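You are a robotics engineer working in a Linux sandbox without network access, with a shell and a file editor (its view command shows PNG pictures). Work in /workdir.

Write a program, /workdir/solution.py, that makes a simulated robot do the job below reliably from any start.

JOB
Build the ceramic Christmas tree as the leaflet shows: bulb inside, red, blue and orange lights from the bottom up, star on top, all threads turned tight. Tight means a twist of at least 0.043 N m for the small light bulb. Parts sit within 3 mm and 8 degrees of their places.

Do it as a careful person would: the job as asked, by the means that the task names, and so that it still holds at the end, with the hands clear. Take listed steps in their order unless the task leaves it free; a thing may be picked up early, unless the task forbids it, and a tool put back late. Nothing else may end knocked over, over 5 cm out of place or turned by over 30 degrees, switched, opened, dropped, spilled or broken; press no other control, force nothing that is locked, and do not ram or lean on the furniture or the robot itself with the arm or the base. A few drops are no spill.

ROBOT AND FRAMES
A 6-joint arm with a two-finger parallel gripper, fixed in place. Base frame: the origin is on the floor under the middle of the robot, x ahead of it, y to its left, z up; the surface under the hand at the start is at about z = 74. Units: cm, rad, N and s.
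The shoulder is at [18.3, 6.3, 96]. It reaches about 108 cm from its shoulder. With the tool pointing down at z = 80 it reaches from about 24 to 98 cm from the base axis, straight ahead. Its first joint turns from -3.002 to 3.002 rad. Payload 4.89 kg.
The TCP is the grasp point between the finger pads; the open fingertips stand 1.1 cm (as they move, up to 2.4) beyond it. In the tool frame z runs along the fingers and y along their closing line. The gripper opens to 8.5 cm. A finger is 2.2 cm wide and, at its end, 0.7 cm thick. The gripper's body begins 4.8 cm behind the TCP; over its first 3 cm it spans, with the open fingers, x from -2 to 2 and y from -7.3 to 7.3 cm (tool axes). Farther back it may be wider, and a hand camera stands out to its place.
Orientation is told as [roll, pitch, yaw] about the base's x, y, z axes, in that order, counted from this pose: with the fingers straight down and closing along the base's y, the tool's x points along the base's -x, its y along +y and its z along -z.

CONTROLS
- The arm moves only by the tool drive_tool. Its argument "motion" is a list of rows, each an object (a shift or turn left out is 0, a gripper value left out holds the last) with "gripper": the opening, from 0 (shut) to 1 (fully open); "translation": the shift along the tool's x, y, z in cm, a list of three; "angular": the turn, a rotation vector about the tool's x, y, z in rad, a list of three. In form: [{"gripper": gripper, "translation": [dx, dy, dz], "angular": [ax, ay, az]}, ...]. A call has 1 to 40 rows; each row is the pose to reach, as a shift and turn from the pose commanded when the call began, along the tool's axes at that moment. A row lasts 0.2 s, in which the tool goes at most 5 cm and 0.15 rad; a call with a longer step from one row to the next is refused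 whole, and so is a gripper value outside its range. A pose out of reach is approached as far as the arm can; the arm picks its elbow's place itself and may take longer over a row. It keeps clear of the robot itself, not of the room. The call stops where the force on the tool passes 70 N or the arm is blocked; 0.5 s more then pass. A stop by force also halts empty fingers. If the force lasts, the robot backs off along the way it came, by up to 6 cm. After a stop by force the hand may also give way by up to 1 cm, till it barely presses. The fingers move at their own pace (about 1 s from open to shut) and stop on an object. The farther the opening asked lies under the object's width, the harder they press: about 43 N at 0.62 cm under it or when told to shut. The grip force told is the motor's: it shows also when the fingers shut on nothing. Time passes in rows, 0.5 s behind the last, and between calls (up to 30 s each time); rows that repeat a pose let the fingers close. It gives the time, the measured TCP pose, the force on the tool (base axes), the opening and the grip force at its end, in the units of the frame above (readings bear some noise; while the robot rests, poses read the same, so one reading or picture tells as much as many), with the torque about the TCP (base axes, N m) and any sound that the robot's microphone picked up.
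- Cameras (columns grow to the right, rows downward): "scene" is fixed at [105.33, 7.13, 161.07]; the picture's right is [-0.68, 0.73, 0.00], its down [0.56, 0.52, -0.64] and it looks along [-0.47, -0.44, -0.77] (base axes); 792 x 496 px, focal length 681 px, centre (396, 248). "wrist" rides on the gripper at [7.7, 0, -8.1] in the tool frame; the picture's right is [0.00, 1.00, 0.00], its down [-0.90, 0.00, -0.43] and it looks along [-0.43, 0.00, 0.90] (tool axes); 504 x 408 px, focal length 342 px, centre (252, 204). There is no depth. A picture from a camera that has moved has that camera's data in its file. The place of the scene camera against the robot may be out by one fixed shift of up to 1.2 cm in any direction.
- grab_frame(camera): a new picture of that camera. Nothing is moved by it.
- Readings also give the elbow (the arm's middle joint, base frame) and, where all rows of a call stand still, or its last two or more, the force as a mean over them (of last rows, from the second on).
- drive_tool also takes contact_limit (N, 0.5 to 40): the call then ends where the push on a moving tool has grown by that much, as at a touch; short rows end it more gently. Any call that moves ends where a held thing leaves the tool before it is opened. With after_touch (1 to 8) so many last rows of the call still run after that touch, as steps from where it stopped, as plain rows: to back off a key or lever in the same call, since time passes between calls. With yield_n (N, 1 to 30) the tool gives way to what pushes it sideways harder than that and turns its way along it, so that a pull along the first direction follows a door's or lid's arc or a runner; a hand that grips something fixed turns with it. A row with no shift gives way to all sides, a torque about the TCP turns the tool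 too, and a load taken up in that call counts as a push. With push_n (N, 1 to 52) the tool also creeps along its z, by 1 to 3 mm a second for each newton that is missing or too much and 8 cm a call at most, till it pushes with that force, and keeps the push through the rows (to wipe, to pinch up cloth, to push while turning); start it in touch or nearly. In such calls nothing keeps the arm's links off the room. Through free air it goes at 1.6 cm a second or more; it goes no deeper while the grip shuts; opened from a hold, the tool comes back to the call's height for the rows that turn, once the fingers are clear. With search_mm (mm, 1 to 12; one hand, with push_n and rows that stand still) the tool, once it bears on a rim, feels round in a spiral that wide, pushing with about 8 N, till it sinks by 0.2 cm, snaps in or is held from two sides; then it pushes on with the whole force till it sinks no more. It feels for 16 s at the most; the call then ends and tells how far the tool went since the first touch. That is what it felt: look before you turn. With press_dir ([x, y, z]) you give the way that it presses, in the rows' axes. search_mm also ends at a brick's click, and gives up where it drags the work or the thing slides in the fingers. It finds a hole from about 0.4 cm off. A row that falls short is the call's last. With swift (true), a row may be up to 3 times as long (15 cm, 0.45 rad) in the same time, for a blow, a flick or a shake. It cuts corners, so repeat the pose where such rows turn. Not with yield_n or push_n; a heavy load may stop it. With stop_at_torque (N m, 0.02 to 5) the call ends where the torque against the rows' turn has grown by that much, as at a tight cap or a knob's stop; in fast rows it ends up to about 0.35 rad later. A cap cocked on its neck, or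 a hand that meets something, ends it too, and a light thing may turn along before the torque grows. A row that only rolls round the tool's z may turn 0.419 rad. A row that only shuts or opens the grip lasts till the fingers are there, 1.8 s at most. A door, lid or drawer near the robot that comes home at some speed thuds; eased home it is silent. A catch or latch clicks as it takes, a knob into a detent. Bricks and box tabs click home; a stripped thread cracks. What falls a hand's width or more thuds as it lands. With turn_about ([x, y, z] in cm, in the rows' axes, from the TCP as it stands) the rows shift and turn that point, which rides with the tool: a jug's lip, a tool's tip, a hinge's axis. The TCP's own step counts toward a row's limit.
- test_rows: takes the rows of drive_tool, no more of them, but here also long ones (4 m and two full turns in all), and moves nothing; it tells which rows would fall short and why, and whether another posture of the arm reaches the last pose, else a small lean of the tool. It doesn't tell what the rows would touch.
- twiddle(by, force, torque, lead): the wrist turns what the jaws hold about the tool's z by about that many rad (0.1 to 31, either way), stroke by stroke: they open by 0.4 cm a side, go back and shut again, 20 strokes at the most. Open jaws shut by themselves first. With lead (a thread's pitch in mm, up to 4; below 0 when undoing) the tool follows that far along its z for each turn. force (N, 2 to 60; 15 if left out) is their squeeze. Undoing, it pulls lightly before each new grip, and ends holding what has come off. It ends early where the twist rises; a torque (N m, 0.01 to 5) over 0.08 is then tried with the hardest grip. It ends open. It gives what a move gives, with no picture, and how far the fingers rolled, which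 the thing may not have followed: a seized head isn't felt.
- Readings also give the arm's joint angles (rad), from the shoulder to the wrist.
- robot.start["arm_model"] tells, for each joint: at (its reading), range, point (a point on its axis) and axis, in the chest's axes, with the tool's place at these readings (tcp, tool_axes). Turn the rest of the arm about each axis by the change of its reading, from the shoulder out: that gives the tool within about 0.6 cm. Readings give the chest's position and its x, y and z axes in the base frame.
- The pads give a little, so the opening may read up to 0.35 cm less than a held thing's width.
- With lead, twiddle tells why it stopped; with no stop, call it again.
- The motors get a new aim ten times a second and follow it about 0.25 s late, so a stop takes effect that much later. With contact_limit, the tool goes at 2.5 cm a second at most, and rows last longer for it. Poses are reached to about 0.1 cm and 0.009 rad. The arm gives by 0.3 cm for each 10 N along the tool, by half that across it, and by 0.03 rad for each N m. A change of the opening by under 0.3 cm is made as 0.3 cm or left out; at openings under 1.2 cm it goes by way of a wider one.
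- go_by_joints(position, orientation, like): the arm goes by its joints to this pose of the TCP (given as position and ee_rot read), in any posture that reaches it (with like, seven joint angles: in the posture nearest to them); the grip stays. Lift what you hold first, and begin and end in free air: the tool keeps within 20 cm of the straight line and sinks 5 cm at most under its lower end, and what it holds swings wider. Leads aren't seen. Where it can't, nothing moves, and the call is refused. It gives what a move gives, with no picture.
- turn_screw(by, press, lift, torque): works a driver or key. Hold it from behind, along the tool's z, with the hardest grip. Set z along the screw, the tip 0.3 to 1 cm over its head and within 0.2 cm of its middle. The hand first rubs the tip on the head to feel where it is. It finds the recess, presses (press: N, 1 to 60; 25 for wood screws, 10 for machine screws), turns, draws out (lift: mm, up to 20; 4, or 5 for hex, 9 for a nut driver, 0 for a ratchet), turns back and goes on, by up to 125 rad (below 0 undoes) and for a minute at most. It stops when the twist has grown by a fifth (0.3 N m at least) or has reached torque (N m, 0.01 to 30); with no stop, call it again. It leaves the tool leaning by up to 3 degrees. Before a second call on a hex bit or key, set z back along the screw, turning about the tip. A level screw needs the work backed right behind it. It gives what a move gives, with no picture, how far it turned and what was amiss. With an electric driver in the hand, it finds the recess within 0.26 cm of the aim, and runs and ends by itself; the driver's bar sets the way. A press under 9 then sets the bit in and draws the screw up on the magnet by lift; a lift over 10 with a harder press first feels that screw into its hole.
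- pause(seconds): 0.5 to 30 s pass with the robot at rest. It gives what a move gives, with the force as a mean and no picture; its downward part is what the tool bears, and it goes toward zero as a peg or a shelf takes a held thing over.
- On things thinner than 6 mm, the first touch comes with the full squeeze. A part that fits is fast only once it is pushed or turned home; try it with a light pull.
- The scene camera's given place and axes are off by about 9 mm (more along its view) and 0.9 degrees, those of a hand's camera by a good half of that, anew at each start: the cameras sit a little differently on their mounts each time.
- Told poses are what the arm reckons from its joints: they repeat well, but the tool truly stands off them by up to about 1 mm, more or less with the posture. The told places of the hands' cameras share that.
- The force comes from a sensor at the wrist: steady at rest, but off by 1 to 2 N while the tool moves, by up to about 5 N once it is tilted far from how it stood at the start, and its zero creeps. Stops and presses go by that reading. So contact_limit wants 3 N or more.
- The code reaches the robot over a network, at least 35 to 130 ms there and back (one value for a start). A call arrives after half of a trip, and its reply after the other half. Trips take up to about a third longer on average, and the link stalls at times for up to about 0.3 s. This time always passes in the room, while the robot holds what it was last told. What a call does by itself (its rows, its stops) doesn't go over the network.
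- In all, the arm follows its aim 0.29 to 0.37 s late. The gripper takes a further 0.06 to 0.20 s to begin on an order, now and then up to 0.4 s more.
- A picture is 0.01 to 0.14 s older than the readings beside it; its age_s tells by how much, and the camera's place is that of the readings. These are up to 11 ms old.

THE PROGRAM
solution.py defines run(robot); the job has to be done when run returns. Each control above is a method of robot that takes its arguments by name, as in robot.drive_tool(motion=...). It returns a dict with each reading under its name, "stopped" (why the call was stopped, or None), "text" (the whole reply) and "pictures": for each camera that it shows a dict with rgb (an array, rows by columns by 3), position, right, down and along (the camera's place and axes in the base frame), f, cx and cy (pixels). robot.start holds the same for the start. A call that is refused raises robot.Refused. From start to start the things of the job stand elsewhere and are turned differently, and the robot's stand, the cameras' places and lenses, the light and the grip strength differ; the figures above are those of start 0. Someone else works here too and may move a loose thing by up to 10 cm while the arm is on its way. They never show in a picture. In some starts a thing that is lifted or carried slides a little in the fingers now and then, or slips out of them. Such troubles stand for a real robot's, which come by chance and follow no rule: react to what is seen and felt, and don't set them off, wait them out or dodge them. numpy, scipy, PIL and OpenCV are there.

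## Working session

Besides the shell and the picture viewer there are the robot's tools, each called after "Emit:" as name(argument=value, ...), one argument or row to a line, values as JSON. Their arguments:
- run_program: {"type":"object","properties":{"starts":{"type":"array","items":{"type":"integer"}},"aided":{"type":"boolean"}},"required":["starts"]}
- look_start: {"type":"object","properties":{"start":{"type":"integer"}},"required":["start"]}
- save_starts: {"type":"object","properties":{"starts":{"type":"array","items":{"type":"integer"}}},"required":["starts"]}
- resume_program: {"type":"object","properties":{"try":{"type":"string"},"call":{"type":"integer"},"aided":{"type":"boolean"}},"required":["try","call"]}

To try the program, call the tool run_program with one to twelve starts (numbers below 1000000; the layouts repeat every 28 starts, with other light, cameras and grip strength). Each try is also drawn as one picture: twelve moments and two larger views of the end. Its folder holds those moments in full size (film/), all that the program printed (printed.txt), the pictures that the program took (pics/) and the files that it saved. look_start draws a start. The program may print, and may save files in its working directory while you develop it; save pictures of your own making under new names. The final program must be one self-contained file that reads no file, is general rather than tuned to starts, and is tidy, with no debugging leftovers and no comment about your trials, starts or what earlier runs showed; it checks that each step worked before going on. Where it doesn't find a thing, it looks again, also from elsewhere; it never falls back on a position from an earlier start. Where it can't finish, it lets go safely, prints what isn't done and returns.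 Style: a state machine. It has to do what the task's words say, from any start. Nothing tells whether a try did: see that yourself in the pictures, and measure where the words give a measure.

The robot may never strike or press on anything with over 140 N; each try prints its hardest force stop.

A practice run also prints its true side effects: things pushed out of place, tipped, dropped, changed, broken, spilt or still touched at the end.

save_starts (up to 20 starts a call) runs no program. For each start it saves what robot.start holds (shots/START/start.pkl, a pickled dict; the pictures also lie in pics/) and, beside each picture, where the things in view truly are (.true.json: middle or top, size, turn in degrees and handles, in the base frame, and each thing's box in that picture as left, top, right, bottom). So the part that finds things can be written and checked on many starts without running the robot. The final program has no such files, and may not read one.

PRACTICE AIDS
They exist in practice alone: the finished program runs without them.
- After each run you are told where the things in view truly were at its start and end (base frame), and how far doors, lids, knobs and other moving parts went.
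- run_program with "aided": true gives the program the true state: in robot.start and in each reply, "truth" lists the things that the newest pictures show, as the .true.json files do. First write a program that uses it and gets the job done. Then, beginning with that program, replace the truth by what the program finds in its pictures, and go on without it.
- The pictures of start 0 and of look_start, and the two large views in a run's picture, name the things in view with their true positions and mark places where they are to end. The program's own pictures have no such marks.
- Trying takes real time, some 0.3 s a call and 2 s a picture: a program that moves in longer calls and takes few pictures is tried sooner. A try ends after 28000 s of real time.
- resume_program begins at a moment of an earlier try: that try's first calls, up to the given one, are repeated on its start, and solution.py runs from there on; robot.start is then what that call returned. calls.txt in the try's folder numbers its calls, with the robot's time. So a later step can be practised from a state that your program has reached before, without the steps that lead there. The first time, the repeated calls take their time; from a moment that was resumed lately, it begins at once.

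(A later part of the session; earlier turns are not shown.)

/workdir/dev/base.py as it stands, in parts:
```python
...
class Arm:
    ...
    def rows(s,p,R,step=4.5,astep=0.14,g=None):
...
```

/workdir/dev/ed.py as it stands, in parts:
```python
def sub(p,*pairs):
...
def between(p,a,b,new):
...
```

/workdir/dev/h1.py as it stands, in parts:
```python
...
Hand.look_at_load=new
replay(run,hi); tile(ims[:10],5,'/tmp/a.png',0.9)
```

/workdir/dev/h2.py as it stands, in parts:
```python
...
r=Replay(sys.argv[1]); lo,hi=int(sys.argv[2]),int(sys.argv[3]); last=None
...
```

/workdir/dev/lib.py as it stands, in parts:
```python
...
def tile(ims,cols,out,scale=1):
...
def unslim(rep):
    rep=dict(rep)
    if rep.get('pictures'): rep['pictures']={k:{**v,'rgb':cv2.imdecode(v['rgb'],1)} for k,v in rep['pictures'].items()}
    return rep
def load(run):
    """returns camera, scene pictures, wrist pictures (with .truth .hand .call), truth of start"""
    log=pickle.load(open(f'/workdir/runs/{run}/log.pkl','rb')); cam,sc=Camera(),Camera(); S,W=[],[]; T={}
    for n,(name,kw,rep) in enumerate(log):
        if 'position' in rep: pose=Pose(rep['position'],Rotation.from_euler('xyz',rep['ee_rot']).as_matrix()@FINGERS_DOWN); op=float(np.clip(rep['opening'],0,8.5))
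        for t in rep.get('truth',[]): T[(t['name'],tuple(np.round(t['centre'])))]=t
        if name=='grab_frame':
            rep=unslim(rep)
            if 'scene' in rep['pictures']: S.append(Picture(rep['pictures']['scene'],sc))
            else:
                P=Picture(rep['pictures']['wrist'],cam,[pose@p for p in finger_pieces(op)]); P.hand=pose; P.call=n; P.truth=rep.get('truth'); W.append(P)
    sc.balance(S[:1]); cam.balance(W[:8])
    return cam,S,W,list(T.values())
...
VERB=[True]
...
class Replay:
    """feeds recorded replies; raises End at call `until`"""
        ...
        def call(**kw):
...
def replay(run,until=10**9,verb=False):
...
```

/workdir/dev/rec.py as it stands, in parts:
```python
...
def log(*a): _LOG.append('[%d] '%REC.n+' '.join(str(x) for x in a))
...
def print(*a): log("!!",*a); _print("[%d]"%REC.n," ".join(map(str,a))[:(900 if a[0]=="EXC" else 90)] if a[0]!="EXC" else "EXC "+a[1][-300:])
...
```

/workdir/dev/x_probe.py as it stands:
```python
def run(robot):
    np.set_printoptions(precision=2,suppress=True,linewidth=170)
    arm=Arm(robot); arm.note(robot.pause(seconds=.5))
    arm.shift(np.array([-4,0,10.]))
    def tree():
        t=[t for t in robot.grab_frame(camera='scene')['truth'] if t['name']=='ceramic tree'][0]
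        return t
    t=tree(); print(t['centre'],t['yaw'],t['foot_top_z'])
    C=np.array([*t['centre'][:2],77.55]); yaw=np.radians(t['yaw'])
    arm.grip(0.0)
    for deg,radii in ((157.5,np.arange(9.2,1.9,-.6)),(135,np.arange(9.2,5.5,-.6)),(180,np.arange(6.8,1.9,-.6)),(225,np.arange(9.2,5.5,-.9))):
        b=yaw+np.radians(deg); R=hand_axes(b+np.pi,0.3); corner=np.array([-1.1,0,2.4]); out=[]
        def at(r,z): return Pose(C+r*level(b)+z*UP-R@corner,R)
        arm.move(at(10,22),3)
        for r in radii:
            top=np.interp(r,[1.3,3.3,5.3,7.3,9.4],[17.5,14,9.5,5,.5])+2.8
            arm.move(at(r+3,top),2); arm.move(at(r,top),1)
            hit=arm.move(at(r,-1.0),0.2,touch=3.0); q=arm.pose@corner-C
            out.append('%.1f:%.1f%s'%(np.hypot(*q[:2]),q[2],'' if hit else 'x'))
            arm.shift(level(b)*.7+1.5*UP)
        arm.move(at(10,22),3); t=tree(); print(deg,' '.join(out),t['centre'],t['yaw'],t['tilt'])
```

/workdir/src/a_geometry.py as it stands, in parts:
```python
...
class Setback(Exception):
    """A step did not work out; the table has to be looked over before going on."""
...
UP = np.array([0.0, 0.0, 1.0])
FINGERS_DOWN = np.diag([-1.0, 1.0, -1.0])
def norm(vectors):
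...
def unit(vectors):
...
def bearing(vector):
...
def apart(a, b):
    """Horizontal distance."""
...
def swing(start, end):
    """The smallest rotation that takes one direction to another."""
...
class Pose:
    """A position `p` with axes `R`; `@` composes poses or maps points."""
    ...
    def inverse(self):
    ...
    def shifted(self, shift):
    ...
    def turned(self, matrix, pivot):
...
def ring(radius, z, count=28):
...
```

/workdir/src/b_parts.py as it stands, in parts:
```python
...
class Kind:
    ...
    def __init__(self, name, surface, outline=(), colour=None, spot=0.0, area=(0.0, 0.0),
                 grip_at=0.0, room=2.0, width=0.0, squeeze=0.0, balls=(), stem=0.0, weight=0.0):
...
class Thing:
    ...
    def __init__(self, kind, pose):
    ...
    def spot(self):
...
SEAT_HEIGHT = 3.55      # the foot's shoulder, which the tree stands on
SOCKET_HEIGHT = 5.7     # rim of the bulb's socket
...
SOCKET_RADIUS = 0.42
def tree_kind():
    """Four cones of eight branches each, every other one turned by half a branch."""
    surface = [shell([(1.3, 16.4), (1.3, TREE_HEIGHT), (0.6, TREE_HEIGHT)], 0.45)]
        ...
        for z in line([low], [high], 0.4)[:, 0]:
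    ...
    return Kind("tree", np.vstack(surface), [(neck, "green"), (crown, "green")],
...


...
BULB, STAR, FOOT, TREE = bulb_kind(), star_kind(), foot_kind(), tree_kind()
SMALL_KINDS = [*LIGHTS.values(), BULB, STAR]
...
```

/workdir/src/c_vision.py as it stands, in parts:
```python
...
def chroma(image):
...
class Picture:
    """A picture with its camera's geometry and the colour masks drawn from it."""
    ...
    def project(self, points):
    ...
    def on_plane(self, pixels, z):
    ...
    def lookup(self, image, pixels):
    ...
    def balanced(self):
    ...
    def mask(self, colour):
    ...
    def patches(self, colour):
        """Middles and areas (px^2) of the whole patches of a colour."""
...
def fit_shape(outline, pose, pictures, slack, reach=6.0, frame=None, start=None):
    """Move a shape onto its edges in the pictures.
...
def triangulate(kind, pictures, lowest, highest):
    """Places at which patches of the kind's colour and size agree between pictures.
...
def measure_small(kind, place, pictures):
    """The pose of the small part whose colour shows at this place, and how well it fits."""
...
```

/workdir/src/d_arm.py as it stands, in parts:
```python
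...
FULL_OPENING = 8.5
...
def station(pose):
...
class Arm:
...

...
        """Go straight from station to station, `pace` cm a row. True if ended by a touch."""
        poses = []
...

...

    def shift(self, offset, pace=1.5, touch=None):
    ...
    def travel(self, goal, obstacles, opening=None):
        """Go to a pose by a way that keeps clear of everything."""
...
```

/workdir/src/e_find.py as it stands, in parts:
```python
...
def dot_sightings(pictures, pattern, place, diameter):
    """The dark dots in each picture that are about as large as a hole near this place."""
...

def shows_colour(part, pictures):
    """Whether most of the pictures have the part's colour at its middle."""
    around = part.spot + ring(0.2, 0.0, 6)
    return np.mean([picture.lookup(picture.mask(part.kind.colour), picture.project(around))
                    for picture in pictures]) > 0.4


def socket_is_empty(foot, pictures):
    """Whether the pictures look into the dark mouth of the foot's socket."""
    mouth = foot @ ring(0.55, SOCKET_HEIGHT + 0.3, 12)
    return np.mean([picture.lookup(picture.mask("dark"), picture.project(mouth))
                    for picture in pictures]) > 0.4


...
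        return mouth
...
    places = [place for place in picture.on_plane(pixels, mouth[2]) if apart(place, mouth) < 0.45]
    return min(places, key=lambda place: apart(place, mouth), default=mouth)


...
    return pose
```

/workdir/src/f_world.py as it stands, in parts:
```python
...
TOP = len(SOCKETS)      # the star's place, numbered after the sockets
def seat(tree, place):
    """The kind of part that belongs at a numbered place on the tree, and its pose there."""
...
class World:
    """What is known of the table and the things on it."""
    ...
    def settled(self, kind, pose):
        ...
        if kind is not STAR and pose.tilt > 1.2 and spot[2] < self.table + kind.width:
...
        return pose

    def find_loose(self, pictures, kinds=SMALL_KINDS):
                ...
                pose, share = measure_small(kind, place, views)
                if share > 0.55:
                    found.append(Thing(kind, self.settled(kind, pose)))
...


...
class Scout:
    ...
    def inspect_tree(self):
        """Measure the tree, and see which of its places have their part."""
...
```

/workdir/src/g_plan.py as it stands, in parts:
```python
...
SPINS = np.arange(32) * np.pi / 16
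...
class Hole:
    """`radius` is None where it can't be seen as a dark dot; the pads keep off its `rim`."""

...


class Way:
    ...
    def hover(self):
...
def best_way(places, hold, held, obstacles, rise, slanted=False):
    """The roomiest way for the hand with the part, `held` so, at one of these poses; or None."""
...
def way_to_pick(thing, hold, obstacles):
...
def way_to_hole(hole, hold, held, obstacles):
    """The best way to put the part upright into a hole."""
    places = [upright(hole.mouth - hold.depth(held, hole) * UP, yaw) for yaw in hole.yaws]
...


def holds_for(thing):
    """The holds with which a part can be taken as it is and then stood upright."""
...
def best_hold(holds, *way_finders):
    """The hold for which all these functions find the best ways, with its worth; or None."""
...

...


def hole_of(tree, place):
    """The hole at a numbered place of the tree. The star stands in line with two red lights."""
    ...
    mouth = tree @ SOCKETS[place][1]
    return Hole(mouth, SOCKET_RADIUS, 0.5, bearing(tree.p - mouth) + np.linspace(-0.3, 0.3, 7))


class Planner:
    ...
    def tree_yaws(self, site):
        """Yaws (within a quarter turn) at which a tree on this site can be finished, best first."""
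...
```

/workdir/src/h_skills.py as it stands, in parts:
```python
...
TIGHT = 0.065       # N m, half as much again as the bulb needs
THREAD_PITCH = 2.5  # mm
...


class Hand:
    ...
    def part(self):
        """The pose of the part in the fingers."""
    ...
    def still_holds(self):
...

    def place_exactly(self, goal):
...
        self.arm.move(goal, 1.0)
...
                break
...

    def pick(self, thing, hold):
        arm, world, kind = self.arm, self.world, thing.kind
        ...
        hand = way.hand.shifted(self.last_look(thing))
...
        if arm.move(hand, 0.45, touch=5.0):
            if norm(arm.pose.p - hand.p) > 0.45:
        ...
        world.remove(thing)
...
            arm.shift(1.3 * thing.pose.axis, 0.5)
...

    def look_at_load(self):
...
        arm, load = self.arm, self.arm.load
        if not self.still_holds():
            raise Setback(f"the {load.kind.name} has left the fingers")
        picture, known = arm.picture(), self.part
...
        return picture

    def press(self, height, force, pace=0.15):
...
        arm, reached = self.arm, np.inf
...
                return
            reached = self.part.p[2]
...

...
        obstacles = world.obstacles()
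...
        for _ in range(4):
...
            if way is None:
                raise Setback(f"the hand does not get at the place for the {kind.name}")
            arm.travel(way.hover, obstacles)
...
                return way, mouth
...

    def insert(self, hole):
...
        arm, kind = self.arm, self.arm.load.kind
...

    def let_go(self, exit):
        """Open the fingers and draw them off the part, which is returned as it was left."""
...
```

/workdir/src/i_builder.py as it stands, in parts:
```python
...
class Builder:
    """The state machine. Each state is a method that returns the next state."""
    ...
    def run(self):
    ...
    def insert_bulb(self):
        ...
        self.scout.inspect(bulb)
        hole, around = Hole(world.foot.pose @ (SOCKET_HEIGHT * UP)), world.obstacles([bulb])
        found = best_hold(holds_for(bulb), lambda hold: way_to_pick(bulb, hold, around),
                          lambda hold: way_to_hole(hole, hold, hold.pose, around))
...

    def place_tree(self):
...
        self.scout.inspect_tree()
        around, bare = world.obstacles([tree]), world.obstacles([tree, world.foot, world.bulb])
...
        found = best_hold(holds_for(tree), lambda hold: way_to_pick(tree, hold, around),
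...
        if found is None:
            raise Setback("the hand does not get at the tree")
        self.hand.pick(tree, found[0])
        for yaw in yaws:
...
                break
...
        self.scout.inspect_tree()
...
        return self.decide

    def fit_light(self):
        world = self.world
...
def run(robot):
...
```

```bash
cd /workdir
cd dev; python - <<'EOF'
import json
for n in (0,8):
    d=json.load(open(f'../shots/{n}/pics/000_scene.true.json')); d=d['things'] if isinstance(d,dict) else d
    print([(t['name'][:3],t['centre'],t['tilt'],t['foot_top_z']) for t in d if 'peg' in t['name'] and t['tilt']>20])
from ed import *
sub('d_arm.py',('return self.follow([station(self.pose), station(goal)], pace, opening, touch)','return self.follow([station(Pose(self.pose.p, self.aim)), station(goal)], pace, touch)'),
('def move(self, goal, pace=1.5, opening=None, touch=None):','def move(self, goal, pace=1.5, touch=None):'),
('def follow(self, stations, pace, opening=None, touch=None):','def follow(self, stations, pace, touch=None):'),
('''            if opening is not None:
                rows[0]["gripper"] = opening / FULL_OPENING
''',''))
sub('f_world.py',('''            return pose.shifted((self.table + kind.width / 2 - spot[2]) * UP)
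''','''            flat = pose.turned(swing(pose.axis, pose.axis * [1.0, 1.0, kind is not BULB]), spot)
            return flat.shifted((self.table + kind.width / 2 - spot[2]) * UP)
'''))
sub('b_parts.py',('grip_at=18.9, width=2.64, balls=balls, weight=5.8)','grip_at=18.9, width=2.64, balls=balls, stem=1.15, weight=5.8)'))
sub('g_plan.py',('''    def __init__(self, mouth, radius=None, rim=3.0, yaws=SPINS):
        self.mouth, self.radius, self.rim, self.yaws = mouth, radius, rim, yaws
''','''    def __init__(self, mouth, radius=None, rim=3.0, yaws=SPINS, rise=3.4):
        self.mouth, self.radius, self.rim = mouth, radius, rim
        self.yaws = yaws        # how the part may be turned in it
        self.rise = rise        # from how far above its place the part goes straight down
'''),('return best_way(places, hold, held, obstacles, 3.4)','return best_way(places, hold, held, obstacles, hole.rise)'),
('''def hole_of(tree, place):''','''def collar_of(foot, yaws=SPINS):
    """The collar on the foot, which the tree goes over."""
    return Hole(foot @ ((SEAT_HEIGHT + TREE.stem) * UP), yaws=yaws, rise=8.0)


def hole_of(tree, place):'''))
between('h_skills.py','    def place_exactly(self, goal):','    def pick(','''    def place_exactly(self, goal):
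        """The arm stops up to a millimetre off, so go on till it is nearer."""
        self.arm.move(goal, 1.0)
        for _ in range(5):
            error = goal.p - self.arm.pose.p
            if norm(error * [1.0, 1.0, 0.4]) < 0.06:
                break
            self.arm.shift(0.7 * error)

''')
sub('h_skills.py',('''        self.place_exactly(hand.shifted(way.exit * 0.7))
''','''        self.place_exactly(hand.shifted(way.exit * 0.75))
'''),('if kind.stem and not thing.lies:','if kind in SMALL_KINDS and not thing.lies:'))
between('h_skills.py','    def look_at_load(self):','    def let_go(','''    def look_at_load(self):
        """See whether the part still sits in the fingers as it was taken; returns the picture."""
        arm, load = self.arm, self.arm.load
        if not self.still_holds():
            raise Setback(f"the {load.kind.name} has left the fingers")
        picture, known = arm.picture(), self.part
        if load.kind in SMALL_KINDS:
            load.pose = arm.pose.inverse() @ measure_held(load.kind, known, arm.pose, picture)
        return picture

    def press(self, height, force, pace=0.15):
        """Lower the part straight down till it bears on something or its end is this low."""
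        arm, reached = self.arm, np.inf
        while arm.shift((height - self.part.p[2]) * UP, pace, touch=force):
            if self.part.p[2] > reached - 0.08 or self.part.p[2] < height + 0.45:
                return
            reached = self.part.p[2]
            arm.shift(0.25 * UP, 0.25)

    def hover_over(self, hole):
        """Bring the part upright over a hole; returns the way in and where the mouth is seen."""
        arm, world, kind = self.arm, self.world, self.arm.load.kind
        obstacles = world.obstacles()
        below = world.obstacles([world.foot, world.bulb]) if kind is TREE else obstacles
        for _ in range(4):
            way = way_to_hole(hole, self.hold, arm.load.pose, below)
            if way is None:
                raise Setback(f"the hand does not get at the place for the {kind.name}")
            arm.travel(way.hover, obstacles)
            mouth = find_hole(self.look_at_load(), hole)
            if self.part.tilt < 0.06 and norm(self.part.p - way.place.p - way.exit) < 0.5:
                return way, mouth
        raise Setback(f"the {kind.name} does not keep still in the fingers")

    def insert(self, hole):
        """Put the part into a hole, feeling round for it if need be, and let go."""
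        arm, kind = self.arm, self.arm.load.kind
        for miss in MISSES:
            way, mouth = self.hover_over(hole)
            depth = self.hold.depth(arm.load.pose, hole)
            over = Pose(arm.pose.p + mouth + miss + 0.6 * UP - self.part.p, arm.aim)
            if kind is TREE and arm.move(over, 0.45, touch=kind.weight):
                arm.move(way.hover, 1.0)
                raise Setback("the tree met something on its way down")
            self.place_exactly(over)
            self.press(mouth[2] - depth - 0.3, kind.weight + 1.5 if kind.weight else 4.0)
            sunk = mouth[2] - self.part.p[2]
            log('insert', kind.name, 'lean', self.hold.lean, 'miss', miss[:2], 'sunk %.2f/%.2f' % (sunk, depth), 'now', (self.part.p - mouth)[:2], 'tilt %.2f' % self.part.tilt, 'F', arm.force)
            if sunk > (0.25 if kind is BULB else depth - 0.35):
                return self.let_go(min(hole.rise, 5.0) * UP)
            arm.shift((way.hover.p[2] - arm.pose.p[2]) * UP, 0.6)
        raise Setback(f"the {kind.name} does not go into its place")

    def set_down(self, places):
        """Put the part down so that it has one of these poses."""
        arm, kind, obstacles = self.arm, self.arm.load.kind, self.world.obstacles()
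        way = best_way(places, self.hold, arm.load.pose, obstacles, 5.0)
        if way is None:
            raise Setback(f"the hand does not get at the place for the {kind.name}")
        arm.travel(way.hover, obstacles)
        force, height = kind.weight + 1.5 if kind.weight else 4.0, way.place.p[2]
        if not arm.shift((height + 0.9 - self.part.p[2]) * UP, 0.45, touch=force):
            self.press(height - 0.4, force)
        log('set_down', kind.name, self.part.p - way.place.p, 'tilt %.2f' % self.part.tilt, 'F', arm.force)
        if self.part.p[2] > height + 1.5:
            arm.move(way.hover, 1.0)
            raise Setback(f"the {kind.name} met something on its way down")
        return self.let_go(5.0 * UP)

''')
sub('h_skills.py',('THREAD_PITCH = 2.5  # mm\n','THREAD_PITCH = 2.5  # mm\nMISSES = np.vstack([np.zeros((2, 3)), ring(0.17, 0.0, 4), ring(0.36, 0.0, 7)])  # aims, in turn\n'))
between('e_find.py','def find_hole(',None,'''def find_hole(picture, hole):
    """Where the picture shows the mouth of a hole."""
    mouth = hole.mouth
    if hole.radius is None:
        return mouth
    pixels = dot_sightings([picture], [mouth], mouth, 2 * hole.radius)[0][1]
    places = [place for place in picture.on_plane(pixels, mouth[2]) if apart(place, mouth) < 0.45]
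    return min(places, key=lambda place: apart(place, mouth), default=mouth)


def measure_held(kind, known, hand, picture):
    """The pose of a small part in the fingers; along the line of sight it is taken as known."""
    pivot = known @ (kind.grip_at * UP)
    sight, sideways = unit(pivot - picture.pose.p), hand.R[:, 1]
    frame = Pose(pivot, np.c_[unit(np.cross(sideways, sight)), sideways, sight])
    pose, share = fit_shape(kind.outline, known, [picture], (0.1, 0.05) + (1e-4,) * 4, 6.0, frame)
    log('held', kind.name, (pose.p - known.p) @ frame.R, 'share %.2f' % share)
    return pose


''')
between('i_builder.py','    def place_tree(self):','    def fit_light(','''    def place_tree(self):
        world, tree = self.world, self.world.tree
        yaws = [yaw for _, yaw in self.planner.tree_yaws(world.foot.pose.p)] or [0.0]
        self.scout.inspect_tree()
        around, bare = world.obstacles([tree]), world.obstacles([tree, world.foot, world.bulb])
        collar = collar_of(world.foot.pose)
        found = best_hold(holds_for(tree), lambda hold: way_to_pick(tree, hold, around),
                          lambda hold: way_to_hole(collar, hold, hold.pose, bare))
        if found is None:
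            raise Setback("the hand does not get at the tree")
        self.hand.pick(tree, found[0])
        for yaw in yaws:
            collar.yaws = yaw + np.arange(4) * np.pi / 2
            if way_to_hole(collar, found[0], self.arm.load.pose, bare):
                break
        world.tree = self.hand.insert(collar)
        self.scout.inspect_tree()
        log('tree on foot', world.tree.pose.p - world.foot.pose.p, 'tilt %.3f' % world.tree.pose.tilt)
        return self.decide

''')
EOF
cd ..; sed -i 's/MOST_SETBACKS_IN_A_ROW = 7/MOST_SETBACKS_IN_A_ROW = 3/' src/i_builder.py; python dev/build.py dev/rec.py
```

```text
[('blu', [30.3, -41.9, 74.6], 90, [73.8, 75.4])]
[('red', [34.0, -52.4, 74.6], 90, [73.8, 75.4]), ('blu', [47.8, -31.4, 74.6], 90, [73.8, 75.4])]
2217 lines
```

Emit:
run_program(
  starts=[2,12,5],
  aided=true,
)

```text
start 2: the program ran to its end; ended at 1140 s after 543 calls; force stops 0; side effects: none; picture: runs/018_start2/film.png
truly, at the start (base frame, cm): ceramic tree foot middle [67.4, -51.9, 76.8], turned 24.0 degrees; ceramic tree middle [94.4, -48.7, 83.9], turned 167.0 degrees; red peg light middle [55.8, -36.0, 75.9], turned -8.0 degrees; red peg light middle [63.6, -34.9, 75.9], turned 44.0 degrees; red peg light middle [47.0, -51.0, 76.7], turned -146.0 degrees; red peg light middle [36.3, -29.9, 75.9], turned -142.0 degrees; blue peg light middle [29.4, -57.0, 75.9], turned -166.0 degrees; blue peg light middle [56.8, -65.1, 75.9], turned -16.0 degrees; blue peg light middle [80.6, -47.5, 75.9], turned 61.0 degrees; blue peg light middle [28.1, -45.9, 75.9], turned 169.0 degrees; orange peg light middle [44.9, -60.5, 75.9], turned 113.0 degrees; orange peg light middle [25.3, -40.0, 75.9], turned -27.0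 degrees; orange peg light middle [30.0, -27.3, 75.9], turned 107.0 degrees; orange peg light middle [61.9, -27.2, 75.9], turned -148.0 degrees; tree star middle [51.2, -60.1, 78.1], turned -176.0 degrees; small light bulb middle [47.4, -29.4, 75.1], turned 145.0 degrees
truly, at the end (base frame, cm): ceramic tree foot middle [62.3, -50.6, 76.8], turned 21.0 degrees; ceramic tree middle [62.2, -50.7, 87.5], turned 150.0 degrees; red peg light middle [55.0, -46.5, 81.9], turned 8.0 degrees; red peg light middle [66.4, -43.5, 81.9], turned -31.0 degrees; red peg light middle [69.4, -54.9, 81.9], turned 41.0 degrees; red peg light middle [58.0, -57.9, 81.9], turned 9.0 degrees; blue peg light middle [55.9, -49.9, 86.9], turned -95.0 degrees; blue peg light middle [68.5, -51.6, 86.9], turned -147.0 degrees; blue peg light middle [63.0, -44.4, 86.9], turned 87.0 degrees; blue peg light middle [61.3, -57.0, 86.9], turned -28.0 degrees; orange peg light middle [61.1, -46.5, 91.5], turned 95.0 degrees; orange peg light middle [63.3, -55.0, 91.5], turned 156.0 degrees; orange peg light middle [66.5, -49.6, 91.5], turned 88.0 degrees; orange peg light middle [57.9, -51.9, 91.5], turned -99.0 degrees; tree star middle [62.2, -50.7, 99.6], turned 149.0 degrees; star holder middle [51.2, -60.1, 75.0], turned -176.0 degrees
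[77] insert_bulb: the bulb is not where it was
[499] fit_star: a part has not stayed on the tree
[543] The tree is built.
cpu 77 calls 543

start 12: the program ran to its end; ended at 1119 s after 497 calls; force stops 0; side effects: none; picture: runs/018_start12/film.png
truly, at the start (base frame, cm): ceramic tree foot middle [82.7, -6.3, 76.8], turned -62.0 degrees; ceramic tree middle [66.2, 20.7, 83.9], turned 11.0 degrees; red peg light middle [92.5, -24.2, 75.9], turned -175.0 degrees; red peg light middle [88.9, -23.1, 75.9], turned -98.0 degrees; red peg light middle [54.8, -23.8, 75.9], turned 176.0 degrees; red peg light middle [74.5, 5.9, 75.9], turned -31.0 degrees; blue peg light middle [57.8, -15.5, 75.9], turned 49.0 degrees; blue peg light middle [88.7, -32.4, 75.9], turned 118.0 degrees; blue peg light middle [69.7, -4.4, 75.9], turned 125.0 degrees; blue peg light middle [61.8, 4.9, 75.9], turned 96.0 degrees; orange peg light middle [51.9, -35.8, 75.9], turned 75.0 degrees; orange peg light middle [66.8, -8.2, 75.9], turned 117.0 degrees; orange peg light middle [52.5, -27.2, 75.9], turned -128.0 degrees; orange peg light middle [60.7, -4.6, 75.9], turned -164.0 degrees; tree star middle [82.1, -21.4, 78.1], turned -87.0 degrees; small light bulb middle [75.5, -46.8, 75.1], turned -118.0 degrees
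truly, at the end (base frame, cm): ceramic tree foot middle [82.6, -6.3, 76.8], turned -68.0 degrees; ceramic tree middle [82.6, -6.3, 87.5], turned 15.0 degrees; red peg light middle [74.6, -8.5, 81.9], turned -138.0 degrees; red peg light middle [80.4, 1.7, 81.9], turned -150.0 degrees; red peg light middle [90.6, -4.1, 81.9], turned 51.0 degrees; red peg light middle [84.8, -14.4, 81.9], turned 85.0 degrees; blue peg light middle [77.6, -10.2, 86.9], turned 120.0 degrees; blue peg light middle [86.5, -11.4, 86.9], turned -103.0 degrees; blue peg light middle [87.6, -2.5, 86.9], turned -6.0 degrees; blue peg light middle [78.7, -1.3, 86.9], turned 54.0 degrees; orange peg light middle [84.8, -2.5, 91.5], turned 12.0 degrees; orange peg light middle [86.5, -8.5, 91.5], turned -71.0 degrees; orange peg light middle [78.8, -4.1, 91.5], turned -112.0 degrees; orange peg light middle [80.4, -10.2, 91.5], turned -81.0 degrees; tree star middle [82.6, -6.4, 99.6], turned -165.0 degrees; tree leaflet middle [105.5, 2.7, 87.3], turned -89.0 degrees
[101] place_tree: the tree is not where it was
[447] fit_star: a part has not stayed on the tree
[497] The tree is built.
cpu 83 calls 497

start 5: the program ran to its end; ended at 1101 s after 520 calls; force stops 0; side effects: none; picture: runs/018_start5/film.png
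truly, at the start (base frame, cm): ceramic tree foot middle [64.3, -49.1, 76.8], turned 3.0 degrees; ceramic tree middle [87.4, -49.0, 83.9], turned -167.0 degrees; red peg light middle [23.7, -52.6, 75.9], turned -164.0 degrees; red peg light middle [43.9, -52.4, 75.9], turned 133.0 degrees; red peg light middle [53.5, -59.8, 75.9], turned -41.0 degrees; red peg light middle [59.6, -30.0, 75.9], turned -24.0 degrees; blue peg light middle [63.9, -35.9, 75.9], turned -179.0 degrees; blue peg light middle [63.6, -32.3, 75.9], turned -78.0 degrees; blue peg light middle [53.1, -55.9, 75.9], turned -158.0 degrees; blue peg light middle [53.3, -51.3, 75.9], turned -82.0 degrees; orange peg light middle [28.4, -44.6, 75.9], turned 24.0 degrees; orange peg light middle [69.2, -33.7, 75.9], turned 160.0 degrees; orange peg light middle [27.6, -51.1, 75.9], turned -128.0 degrees; orange peg light middle [29.0, -32.0, 75.9], turned -76.0 degrees; tree star middle [45.1, -58.5, 78.1], turned 166.0 degrees; small light bulb middle [37.4, -30.8, 75.1], turned -118.0 degrees
truly, at the end (base frame, cm): ceramic tree foot middle [62.3, -47.5, 76.8], turned -4.0 degrees; ceramic tree middle [62.1, -47.4, 87.5], turned 150.0 degrees; red peg light middle [58.0, -54.6, 81.9], turned -15.0 degrees; red peg light middle [69.4, -51.6, 81.9], turned -156.0 degrees; red peg light middle [66.3, -40.2, 81.9], turned -103.0 degrees; red peg light middle [54.9, -43.2, 81.9], turned -10.0 degrees; blue peg light middle [55.9, -46.6, 86.9], turned -145.0 degrees; blue peg light middle [61.4, -53.7, 86.9], turned 28.0 degrees; blue peg light middle [63.0, -41.2, 86.9], turned 127.0 degrees; blue peg light middle [68.3, -48.2, 86.9], turned -173.0 degrees; orange peg light middle [66.4, -46.2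, 91.5], turned -62.0 degrees; orange peg light middle [57.9, -48.6, 91.5], turned -151.0 degrees; orange peg light middle [61.0, -43.2, 91.5], turned -125.0 degrees; orange peg light middle [63.3, -51.6, 91.5], turned 141.0 degrees; tree star middle [62.1, -47.4, 99.6], turned 150.0 degrees; tree leaflet middle [72.5, -77.0, 87.3], turned -176.0 degrees
[471] fit_star: a part has not stayed on the tree
[520] The tree is built.
cpu 83 calls 520
```

```bash
cd /workdir
cat > dev/s.sh <<'EOF'
#!/bin/bash
# s.sh RUNPREFIX : brief of logs
for d in /workdir/runs/$1*; do echo "== $(basename $d) $(grep -c insert\  $d/log.txt) inserts, retries: $(grep 'insert ' $d/log.txt | awk '{split($0,a,"sunk "); split(a[2],b,"/"); if (b[1]<0.7) printf "%s %s %s; ",$1,$3,b[1]}')"; grep -E "!!|site|tree on foot|rolled|SLIP" $d/log.txt | cut -c1-${2:-130}; done
EOF
chmod +x dev/s.sh; dev/s.sh 018; grep -h "held" runs/018*/log.txt | awk '{print $NF}' | sort -n | head -8 | tr '\n' ' '; grep -hE "insert " runs/018_start5/log.txt | cut -c1-130;  grep -hE "held" runs/018_start5/log.txt | cut -c1-130 | head -20
```

```text
== 018_start12 15 inserts, retries: 
[51] site [82.65 -6.37 74.  ] foot [82.65 -6.37 74.  ]
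[101] !! place_tree: the tree is not where it was
[167] tree on foot [0.01 0.02 3.61] tilt 0.000
[447] !! fit_star: a part has not stayed on the tree
[497] !! The tree is built.
== 018_start2 16 inserts, retries: [347] blue 0.35; 
[52] site [ 62.25 -50.5   73.91] foot [ 67.37 -51.88  73.92]
[77] !! insert_bulb: the bulb is not where it was
[187] tree on foot [ 0.04 -0.08  3.59] tilt 0.001
[499] !! fit_star: a part has not stayed on the tree
[543] !! The tree is built.
== 018_start5 16 inserts, retries: 
[51] site [ 62.25 -47.5   73.97] foot [ 64.26 -49.14  74.  ]
[173] tree on foot [0.01 0.03 3.56] tilt 0.001
[471] !! fit_star: a part has not stayed on the tree
[520] !! The tree is built.
0.45 0.46 0.48 0.51 0.52 0.53 0.53 0.56 [68] insert blue light lean 0.4 miss [0. 0.] sunk 1.22/1.15 now [ 0.03 -0.08] tilt 0.00 F [0.2 0.4 1. ]
[115] insert bulb lean 0.85 miss [0. 0.] sunk 0.78/0.90 now [ 0.04 -0.05] tilt 0.00 F [ 1.6  0.3 -0.2]
[161] insert tree lean 0.4 miss [0. 0.] sunk 1.13/1.15 now [ 0.08 -0.02] tilt 0.00 F [-0.6   1.53  2.66]
[192] insert red light lean 0.25 miss [0. 0.] sunk 1.20/1.15 now [ 0.04 -0.01] tilt 0.00 F [0.6 1.  0.7]
[212] insert red light lean 0.25 miss [0. 0.] sunk 1.20/1.15 now [0.02 0.02] tilt 0.00 F [0.7 0.  1.3]
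[233] insert red light lean 0.25 miss [0. 0.] sunk 1.09/1.09 now [-0.03 -0.02] tilt 0.01 F [0.8 0.5 0.5]
[256] insert red light lean 0.25 miss [0. 0.] sunk 1.22/1.15 now [-0.02 -0.03] tilt 0.00 F [0.21 0.27 4.9 ]
[281] insert blue light lean 0.25 miss [0. 0.] sunk 1.19/1.15 now [0.01 0.05] tilt 0.01 F [0.05 1.41 4.21]
[301] insert blue light lean 0.25 miss [0. 0.] sunk 1.20/1.15 now [-0.   -0.05] tilt 0.01 F [ 1.02 -0.48  4.49]
[322] insert blue light lean 0.25 miss [0. 0.] sunk 1.09/1.15 now [0.07 0.  ] tilt 0.01 F [0.8 0.6 1. ]
[349] insert blue light lean 0.25 miss [0. 0.] sunk 0.96/1.15 now [ 0.04 -0.02] tilt 0.01 F [-0.2 -0.3  1.4]
[369] insert orange light lean 0.12 miss [0. 0.] sunk 1.17/1.15 now [ 0.03 -0.01] tilt 0.01 F [1.  0.  1.2]
[393] insert orange light lean 0.12 miss [0. 0.] sunk 1.14/1.15 now [-0.   -0.03] tilt 0.00 F [1.2 0.3 0.9]
[414] insert orange light lean 0.12 miss [0. 0.] sunk 1.14/1.15 now [0.03 0.02] tilt 0.00 F [0.4 0.3 1.2]
[440] insert orange light lean 0.12 miss [0. 0.] sunk 1.11/1.15 now [ 0.05 -0.03] tilt 0.01 F [ 0.5 -0.7  0.8]
[468] insert star lean 0.0 miss [0. 0.] sunk 1.22/1.25 now [ 0.04 -0.  ] tilt 0.01 F [-0.2 -0.4  1.1]
[65] held blue light [-0.   -0.01  0.  ] share 0.94
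[113] held bulb [ 0.09  0.05 -0.  ] share 0.45
[187] held red light [-0.07  0.05 -0.  ] share 0.71
[210] held red light [-0.04 -0.06 -0.  ] share 0.60
[231] held red light [-0.15  0.01 -0.  ] share 0.62
[252] held red light [ 0.02 -0.03 -0.  ] share 0.72
[274] held blue light [-0.05  0.04 -0.  ] share 0.60
[299] held blue light [ 0.03 -0.05 -0.  ] share 0.56
[319] held blue light [-0.16  0.02 -0.  ] share 0.71
[341] held blue light [ 0.19 -0.02 -0.  ] share 0.52
[367] held orange light [-0.02  0.01 -0.  ] share 0.71
[387] held orange light [-0.06  0.06 -0.  ] share 0.69
[411] held orange light [-0.08 -0.05 -0.  ] share 0.64
[433] held orange light [-0.09  0.   -0.  ] share 0.65
[466] held star [-0.07  0.02 -0.  ] share 0.61
```

```bash
cd /workdir/dev; cat > v.py <<'EOF'
"""v.py RUN call [call..] : tile wrist pictures"""
from lib import *
ims=[]
for a in sys.argv[1:]:
    if '_start' in a: r=Replay(a); continue
    if a.startswith('s='): continue
    n=int(a)
    while r.log[n][0]!='grab_frame': n-=1
    im=list(unslim(r.log[n][2])['pictures'].values())[0]['rgb'].copy(); cv2.putText(im,str(n),(5,20),0,.7,(255,255,0),2); ims.append(im)
s=[float(a[2:]) for a in sys.argv if a.startswith('s=')] or [0.75]
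tile(ims,min(len(ims),4 if len(ims)!=6 else 3),'/tmp/a.png',s[0])
EOF
python v.py 018_start2 77 76 018_start12 101 100 447 018_start5 471; grep -n "" ../runs/018_start12/calls.txt | sed -n 95,101p
```

```text
95:95 282.1 s grab_frame
96:96 287.6 s drive_tool
97:97 287.7 s grab_frame
98:98 293.4 s drive_tool
99:99 293.6 s grab_frame
100:100 298.0 s drive_tool
101:101 298.1 s grab_frame
```

View /tmp/a.png

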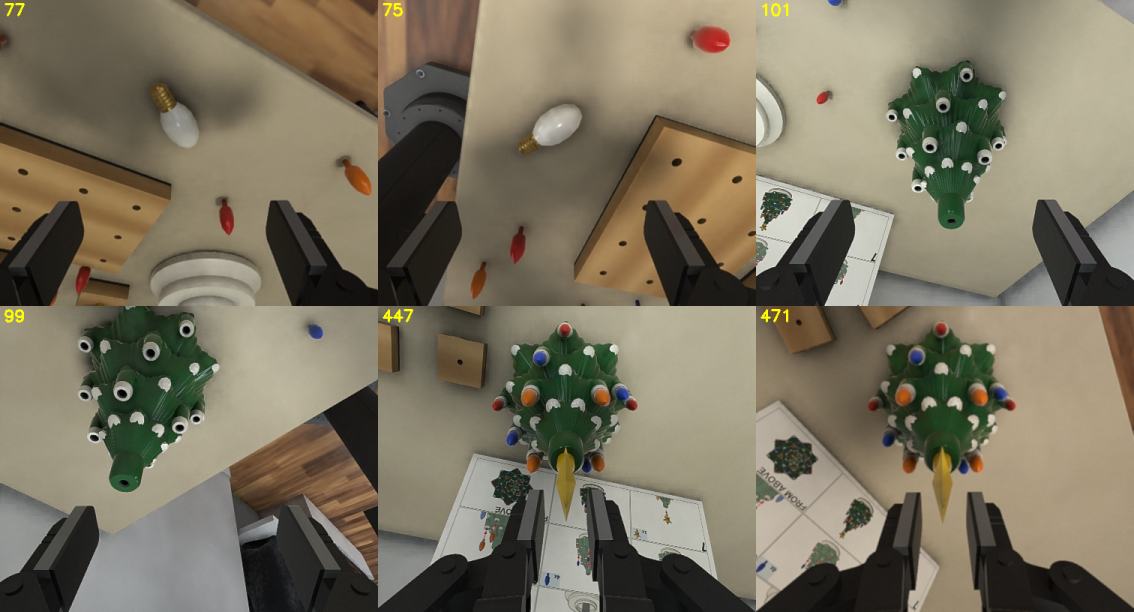

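```bash
cd /workdir/dev; cat > tr.py <<'EOF'
"""tr.py RUNPREFIX : jumps of true places while not near the TCP; and slides while held"""
from lib import *
for d in sorted(glob.glob(f'/workdir/runs/{sys.argv[1]}*')):
    r=Replay(d.split('/')[-1]); prev=None; out=[]
    for n,(name,kw,rep) in enumerate(r.log):
        if 'position' in rep: pose=Pose(rep['position'],Rotation.from_euler('xyz',rep['ee_rot']).as_matrix()@FINGERS_DOWN); op=rep['opening']; gf=rep['grip_force']
        T=rep.get('truth')
        if not T: continue
        if prev is None: prev={}
        for nm in {t['name'] for t in T}:
            cur=[np.array(t['centre']) for t in T if t['name']==nm]; old=prev.setdefault(nm,[])
            for t,c in zip([t for t in T if t['name']==nm],cur):
                held=gf>3 and norm(c-pose.p)<(13 if nm=='ceramic tree' else 5)
                loc=pose.inverse()@c
                if held:
                    h=prev.get('held')
                    if h is not None and h[0]==nm and norm(loc-h[1])>0.22: out.append(f'[{n}] slide {nm} {(loc-h[1]).round(2)} world {(pose.R@(loc-h[1])).round(2)} tilt {t["tilt"]} op {op}')
                    if h is None or h[0]!=nm or norm(loc-h[1])>0.22: prev['held']=(nm,loc)
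                    prev['seen']=n
                elif not any(norm(c-o)<0.6 for o in old):
                    if len(old)>=(4 if 'peg light' in nm and 'holder' not in nm else 1) and n-prev.get('seen',-9)>2: out.append(f'[{n}] new {nm} {c} tilt {t["tilt"]}')
                    old.append(c)
        if gf<3: prev['held']=None
    print('==',d.split('/')[-1],*out,sep='\n   ')
EOF
python tr.py 018; cat > p1.py <<'EOF'
from lib import *
import lib
b,r=replay('018_start12',447); P=b.arm.picture.__func__; 
rep=unslim(r.log[447][2]); P=Picture(rep['pictures']['wrist'],b.arm.camera); part=seat(b.world.tree.pose,TOP); px=P.project(part.spot+ring(.2,0,6)); im=P.balanced(); a,bb=chroma(im); print(P.lookup(a,px),P.lookup(bb,px))
old=World.find_loose
def f(s,pics,kinds=SMALL_KINDS):
    if r2.n==77:
        for p in pics: m,ar=p.patches('white'); print(m,ar*(p.depth(np.array([47.4,-29.4,75.1]))/p.focal)**2)
        for pl,v in triangulate(BULB,pics,74,81): print(pl,measure_small(BULB,pl,v)[1])
    return old(s,pics,kinds)
World.find_loose=f; r2=Replay('018_start2',78); VERB[0]=False
try: Builder(r2).run()
except End: pass
EOF
python p1.py
```

```text
==
   018_start12
   [87] new small light bulb [82.6 -6.3 80.7] tilt 0
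   [98] new ceramic tree [70.7 23.6 83.9] tilt 0
   [177] slide red peg light [ 3.63 -0.36 -0.94] world [-3.6  1.1  0. ] tilt 0 op 1.28
   [178] slide red peg light [-3.6   0.36  0.95] world [ 3.58 -1.09 -0.01] tilt 0 op 1.28
   [178] slide red peg light [ 3.95 -0.36  0.31] world [-3.6  1.1 -1.3] tilt 0 op 1.28
   [179] slide red peg light [-4.02  0.33 -0.28] world [ 3.66 -1.15  1.29] tilt 0 op 1.28
==
   018_start2
   [148] new small light bulb [ 62.3 -50.6  80.7] tilt 0
==
   018_start5
   [132] new small light bulb [ 62.3 -47.5  80.7] tilt 0
   [270] slide blue peg light [ 3.06  1.75 -0.8 ] world [-0.3  3.6 -0. ] tilt 0 op 1.27
   [271] slide blue peg light [-3.04 -1.75  0.76] world [ 0.28 -3.58  0.04] tilt 1 op 1.27
   [271] slide blue peg light [3.41 1.76 0.55] world [-0.3  3.6 -1.4] tilt 0 op 1.27
   [272] slide blue peg light [-3.4  -1.81 -0.48] world [ 0.26 -3.64  1.32] tilt 1 op 1.25
   [340] slide blue peg light [-0.02 -0.11  0.3 ] world [-0.07  0.12 -0.29] tilt 1 op 1.25
place_tree: the tree is not where it was
fit_star: a part has not stayed on the tree
[0.21 0.22 0.21 0.22 0.2  0.19] [-0.98 -1.02 -1.02 -1.05 -0.97 -0.98]
[[ 57.57 133.15]
 [238.09 167.  ]
 [104.51 229.1 ]] [17.12  6.46  0.24]
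[[240.4  167.66]] [5.22]
[ 47.98 -29.74  75.13] 0.5279187817258884
insert_bulb: the bulb is not where it was
```

```bash
cd /workdir
cd dev; python - <<'EOF'
from ed import *
sub('e_find.py',('''    around = part.spot + ring(0.2, 0.0, 6)
    return np.mean([picture.lookup(picture.mask(part.kind.colour), picture.project(around))
                    for picture in pictures]) > 0.4
''','''    colour = "brass" if part.kind is STAR else part.kind.colour     # edge on, the star is pale
    return colour_share(colour, part.spot + ring(0.2, 0.0, 6), pictures) > 0.4
'''),('''def shows_colour(part, pictures):''','''def colour_share(colour, points, pictures):
    return np.mean([picture.lookup(picture.mask(colour), picture.project(points))
                    for picture in pictures])


def shows_colour(part, pictures):'''),
('''    mouth = foot @ ring(0.55, SOCKET_HEIGHT + 0.3, 12)
    return np.mean([picture.lookup(picture.mask("dark"), picture.project(mouth))
                    for picture in pictures]) > 0.4
''','''    return colour_share("dark", foot @ ring(0.55, SOCKET_HEIGHT + 0.3, 12), pictures) > 0.4
'''),
('''    if hole.radius is None:
        return mouth
''','''    if hole.colour and colour_share(hole.colour, mouth + ring(0.9, -0.3, 12), [picture]) < 0.6:
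        raise Setback("the hole is not where it was")
    if hole.radius is None:
        return mouth
'''),('apart(place, mouth) < 0.45]','apart(place, mouth) < 0.7]'))
sub('g_plan.py',('''    """`radius` is None where it can't be seen as a dark dot; the pads keep off its `rim`."""

    def __init__(self, mouth, radius=None, rim=3.0, yaws=SPINS, rise=3.4):
        self.mouth, self.radius, self.rim = mouth, radius, rim
''','''    """Where a part goes in."""

    def __init__(self, mouth, radius=None, colour=None, rim=3.0, yaws=SPINS, rise=3.4):
        self.mouth = mouth
        self.radius = radius    # if it shows as a dark dot
        self.colour = colour    # of what is round it, if it is known by that
        self.rim = rim          # how far out the pads have to stay above the mouth
'''),('Hole(mouth, SOCKET_RADIUS, 0.5, bearing(tree.p - mouth) + np.linspace(-0.3, 0.3, 7))','Hole(mouth, SOCKET_RADIUS, rim=0.5,\n                yaws=bearing(tree.p - mouth) + np.linspace(-0.3, 0.3, 7))'))
sub('i_builder.py',('''        hole, around = Hole(world.foot.pose @ (SOCKET_HEIGHT * UP)), world.obstacles([bulb])
''','''        hole = Hole(world.foot.pose @ (SOCKET_HEIGHT * UP), colour="dark")
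        around = world.obstacles([bulb])
'''))
sub('f_world.py',('if share > 0.55:','if share > (0.4 if kind is BULB else 0.55):'))
sub('h_skills.py',('''        """Lower the part straight down till it bears on something or its end is this low."""
        arm, reached = self.arm, np.inf
        while arm.shift((height - self.part.p[2]) * UP, pace, touch=force):
            if self.part.p[2] > reached - 0.08 or self.part.p[2] < height + 0.45:
                return
            reached = self.part.p[2]
            arm.shift(0.25 * UP, 0.25)
''','''        """Lower the part straight down to where it should bear; False if nothing bears it."""
        arm, reached = self.arm, np.inf
        while arm.shift((height - 0.55 - self.part.p[2]) * UP, pace, touch=force):
            if self.part.p[2] > reached - 0.08 or self.part.p[2] < height + 0.15:
                return True
            reached = self.part.p[2]
            arm.shift(0.25 * UP, 0.25)
        return False
'''),('''            self.press(mouth[2] - depth - 0.3, kind.weight + 1.5 if kind.weight else 4.0)
''','''            borne = self.press(mouth[2] - depth, kind.weight + 1.5 if kind.weight else 4.0)
'''),('''            if sunk > (0.25 if kind is BULB else depth - 0.35):
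                return self.let_go(min(hole.rise, 5.0) * UP)
            arm.shift((way.hover.p[2] - arm.pose.p[2]) * UP, 0.6)
''','''            if borne and sunk > (0.25 if kind is BULB else depth - 0.35):
                return self.let_go(min(hole.rise, 5.0) * UP)
            arm.shift((way.hover.p[2] - arm.pose.p[2]) * UP, 0.6)
            if not borne:
                break
'''),('self.press(height - 0.4, force)','self.press(height, force)'))
s=open('tr.py').read().replace("held=gf>3 and norm(c-pose.p)<(13 if nm=='ceramic tree' else 5)","held=gf>3 and 'holder' not in nm and norm(((pose.inverse()@c)-[0,0,1.8])*[1,3,1])<(13 if nm=='ceramic tree' else 5 if 'foot' in nm else 1.7)").replace("print('==',d.split('/')[-1],*out,sep='\\n   ')","print('== '+d.split('/')[-1],*out[:12],sep='\\n   ')").replace("n-prev.get('seen',-9)>2:","n-prev.get('seen',-9)>2 and not ('bulb' in nm and t['tilt']<3):")
open('tr.py','w').write(s)
EOF
cd ..; python dev/build.py dev/rec.py
```

```text
2229 lines
```

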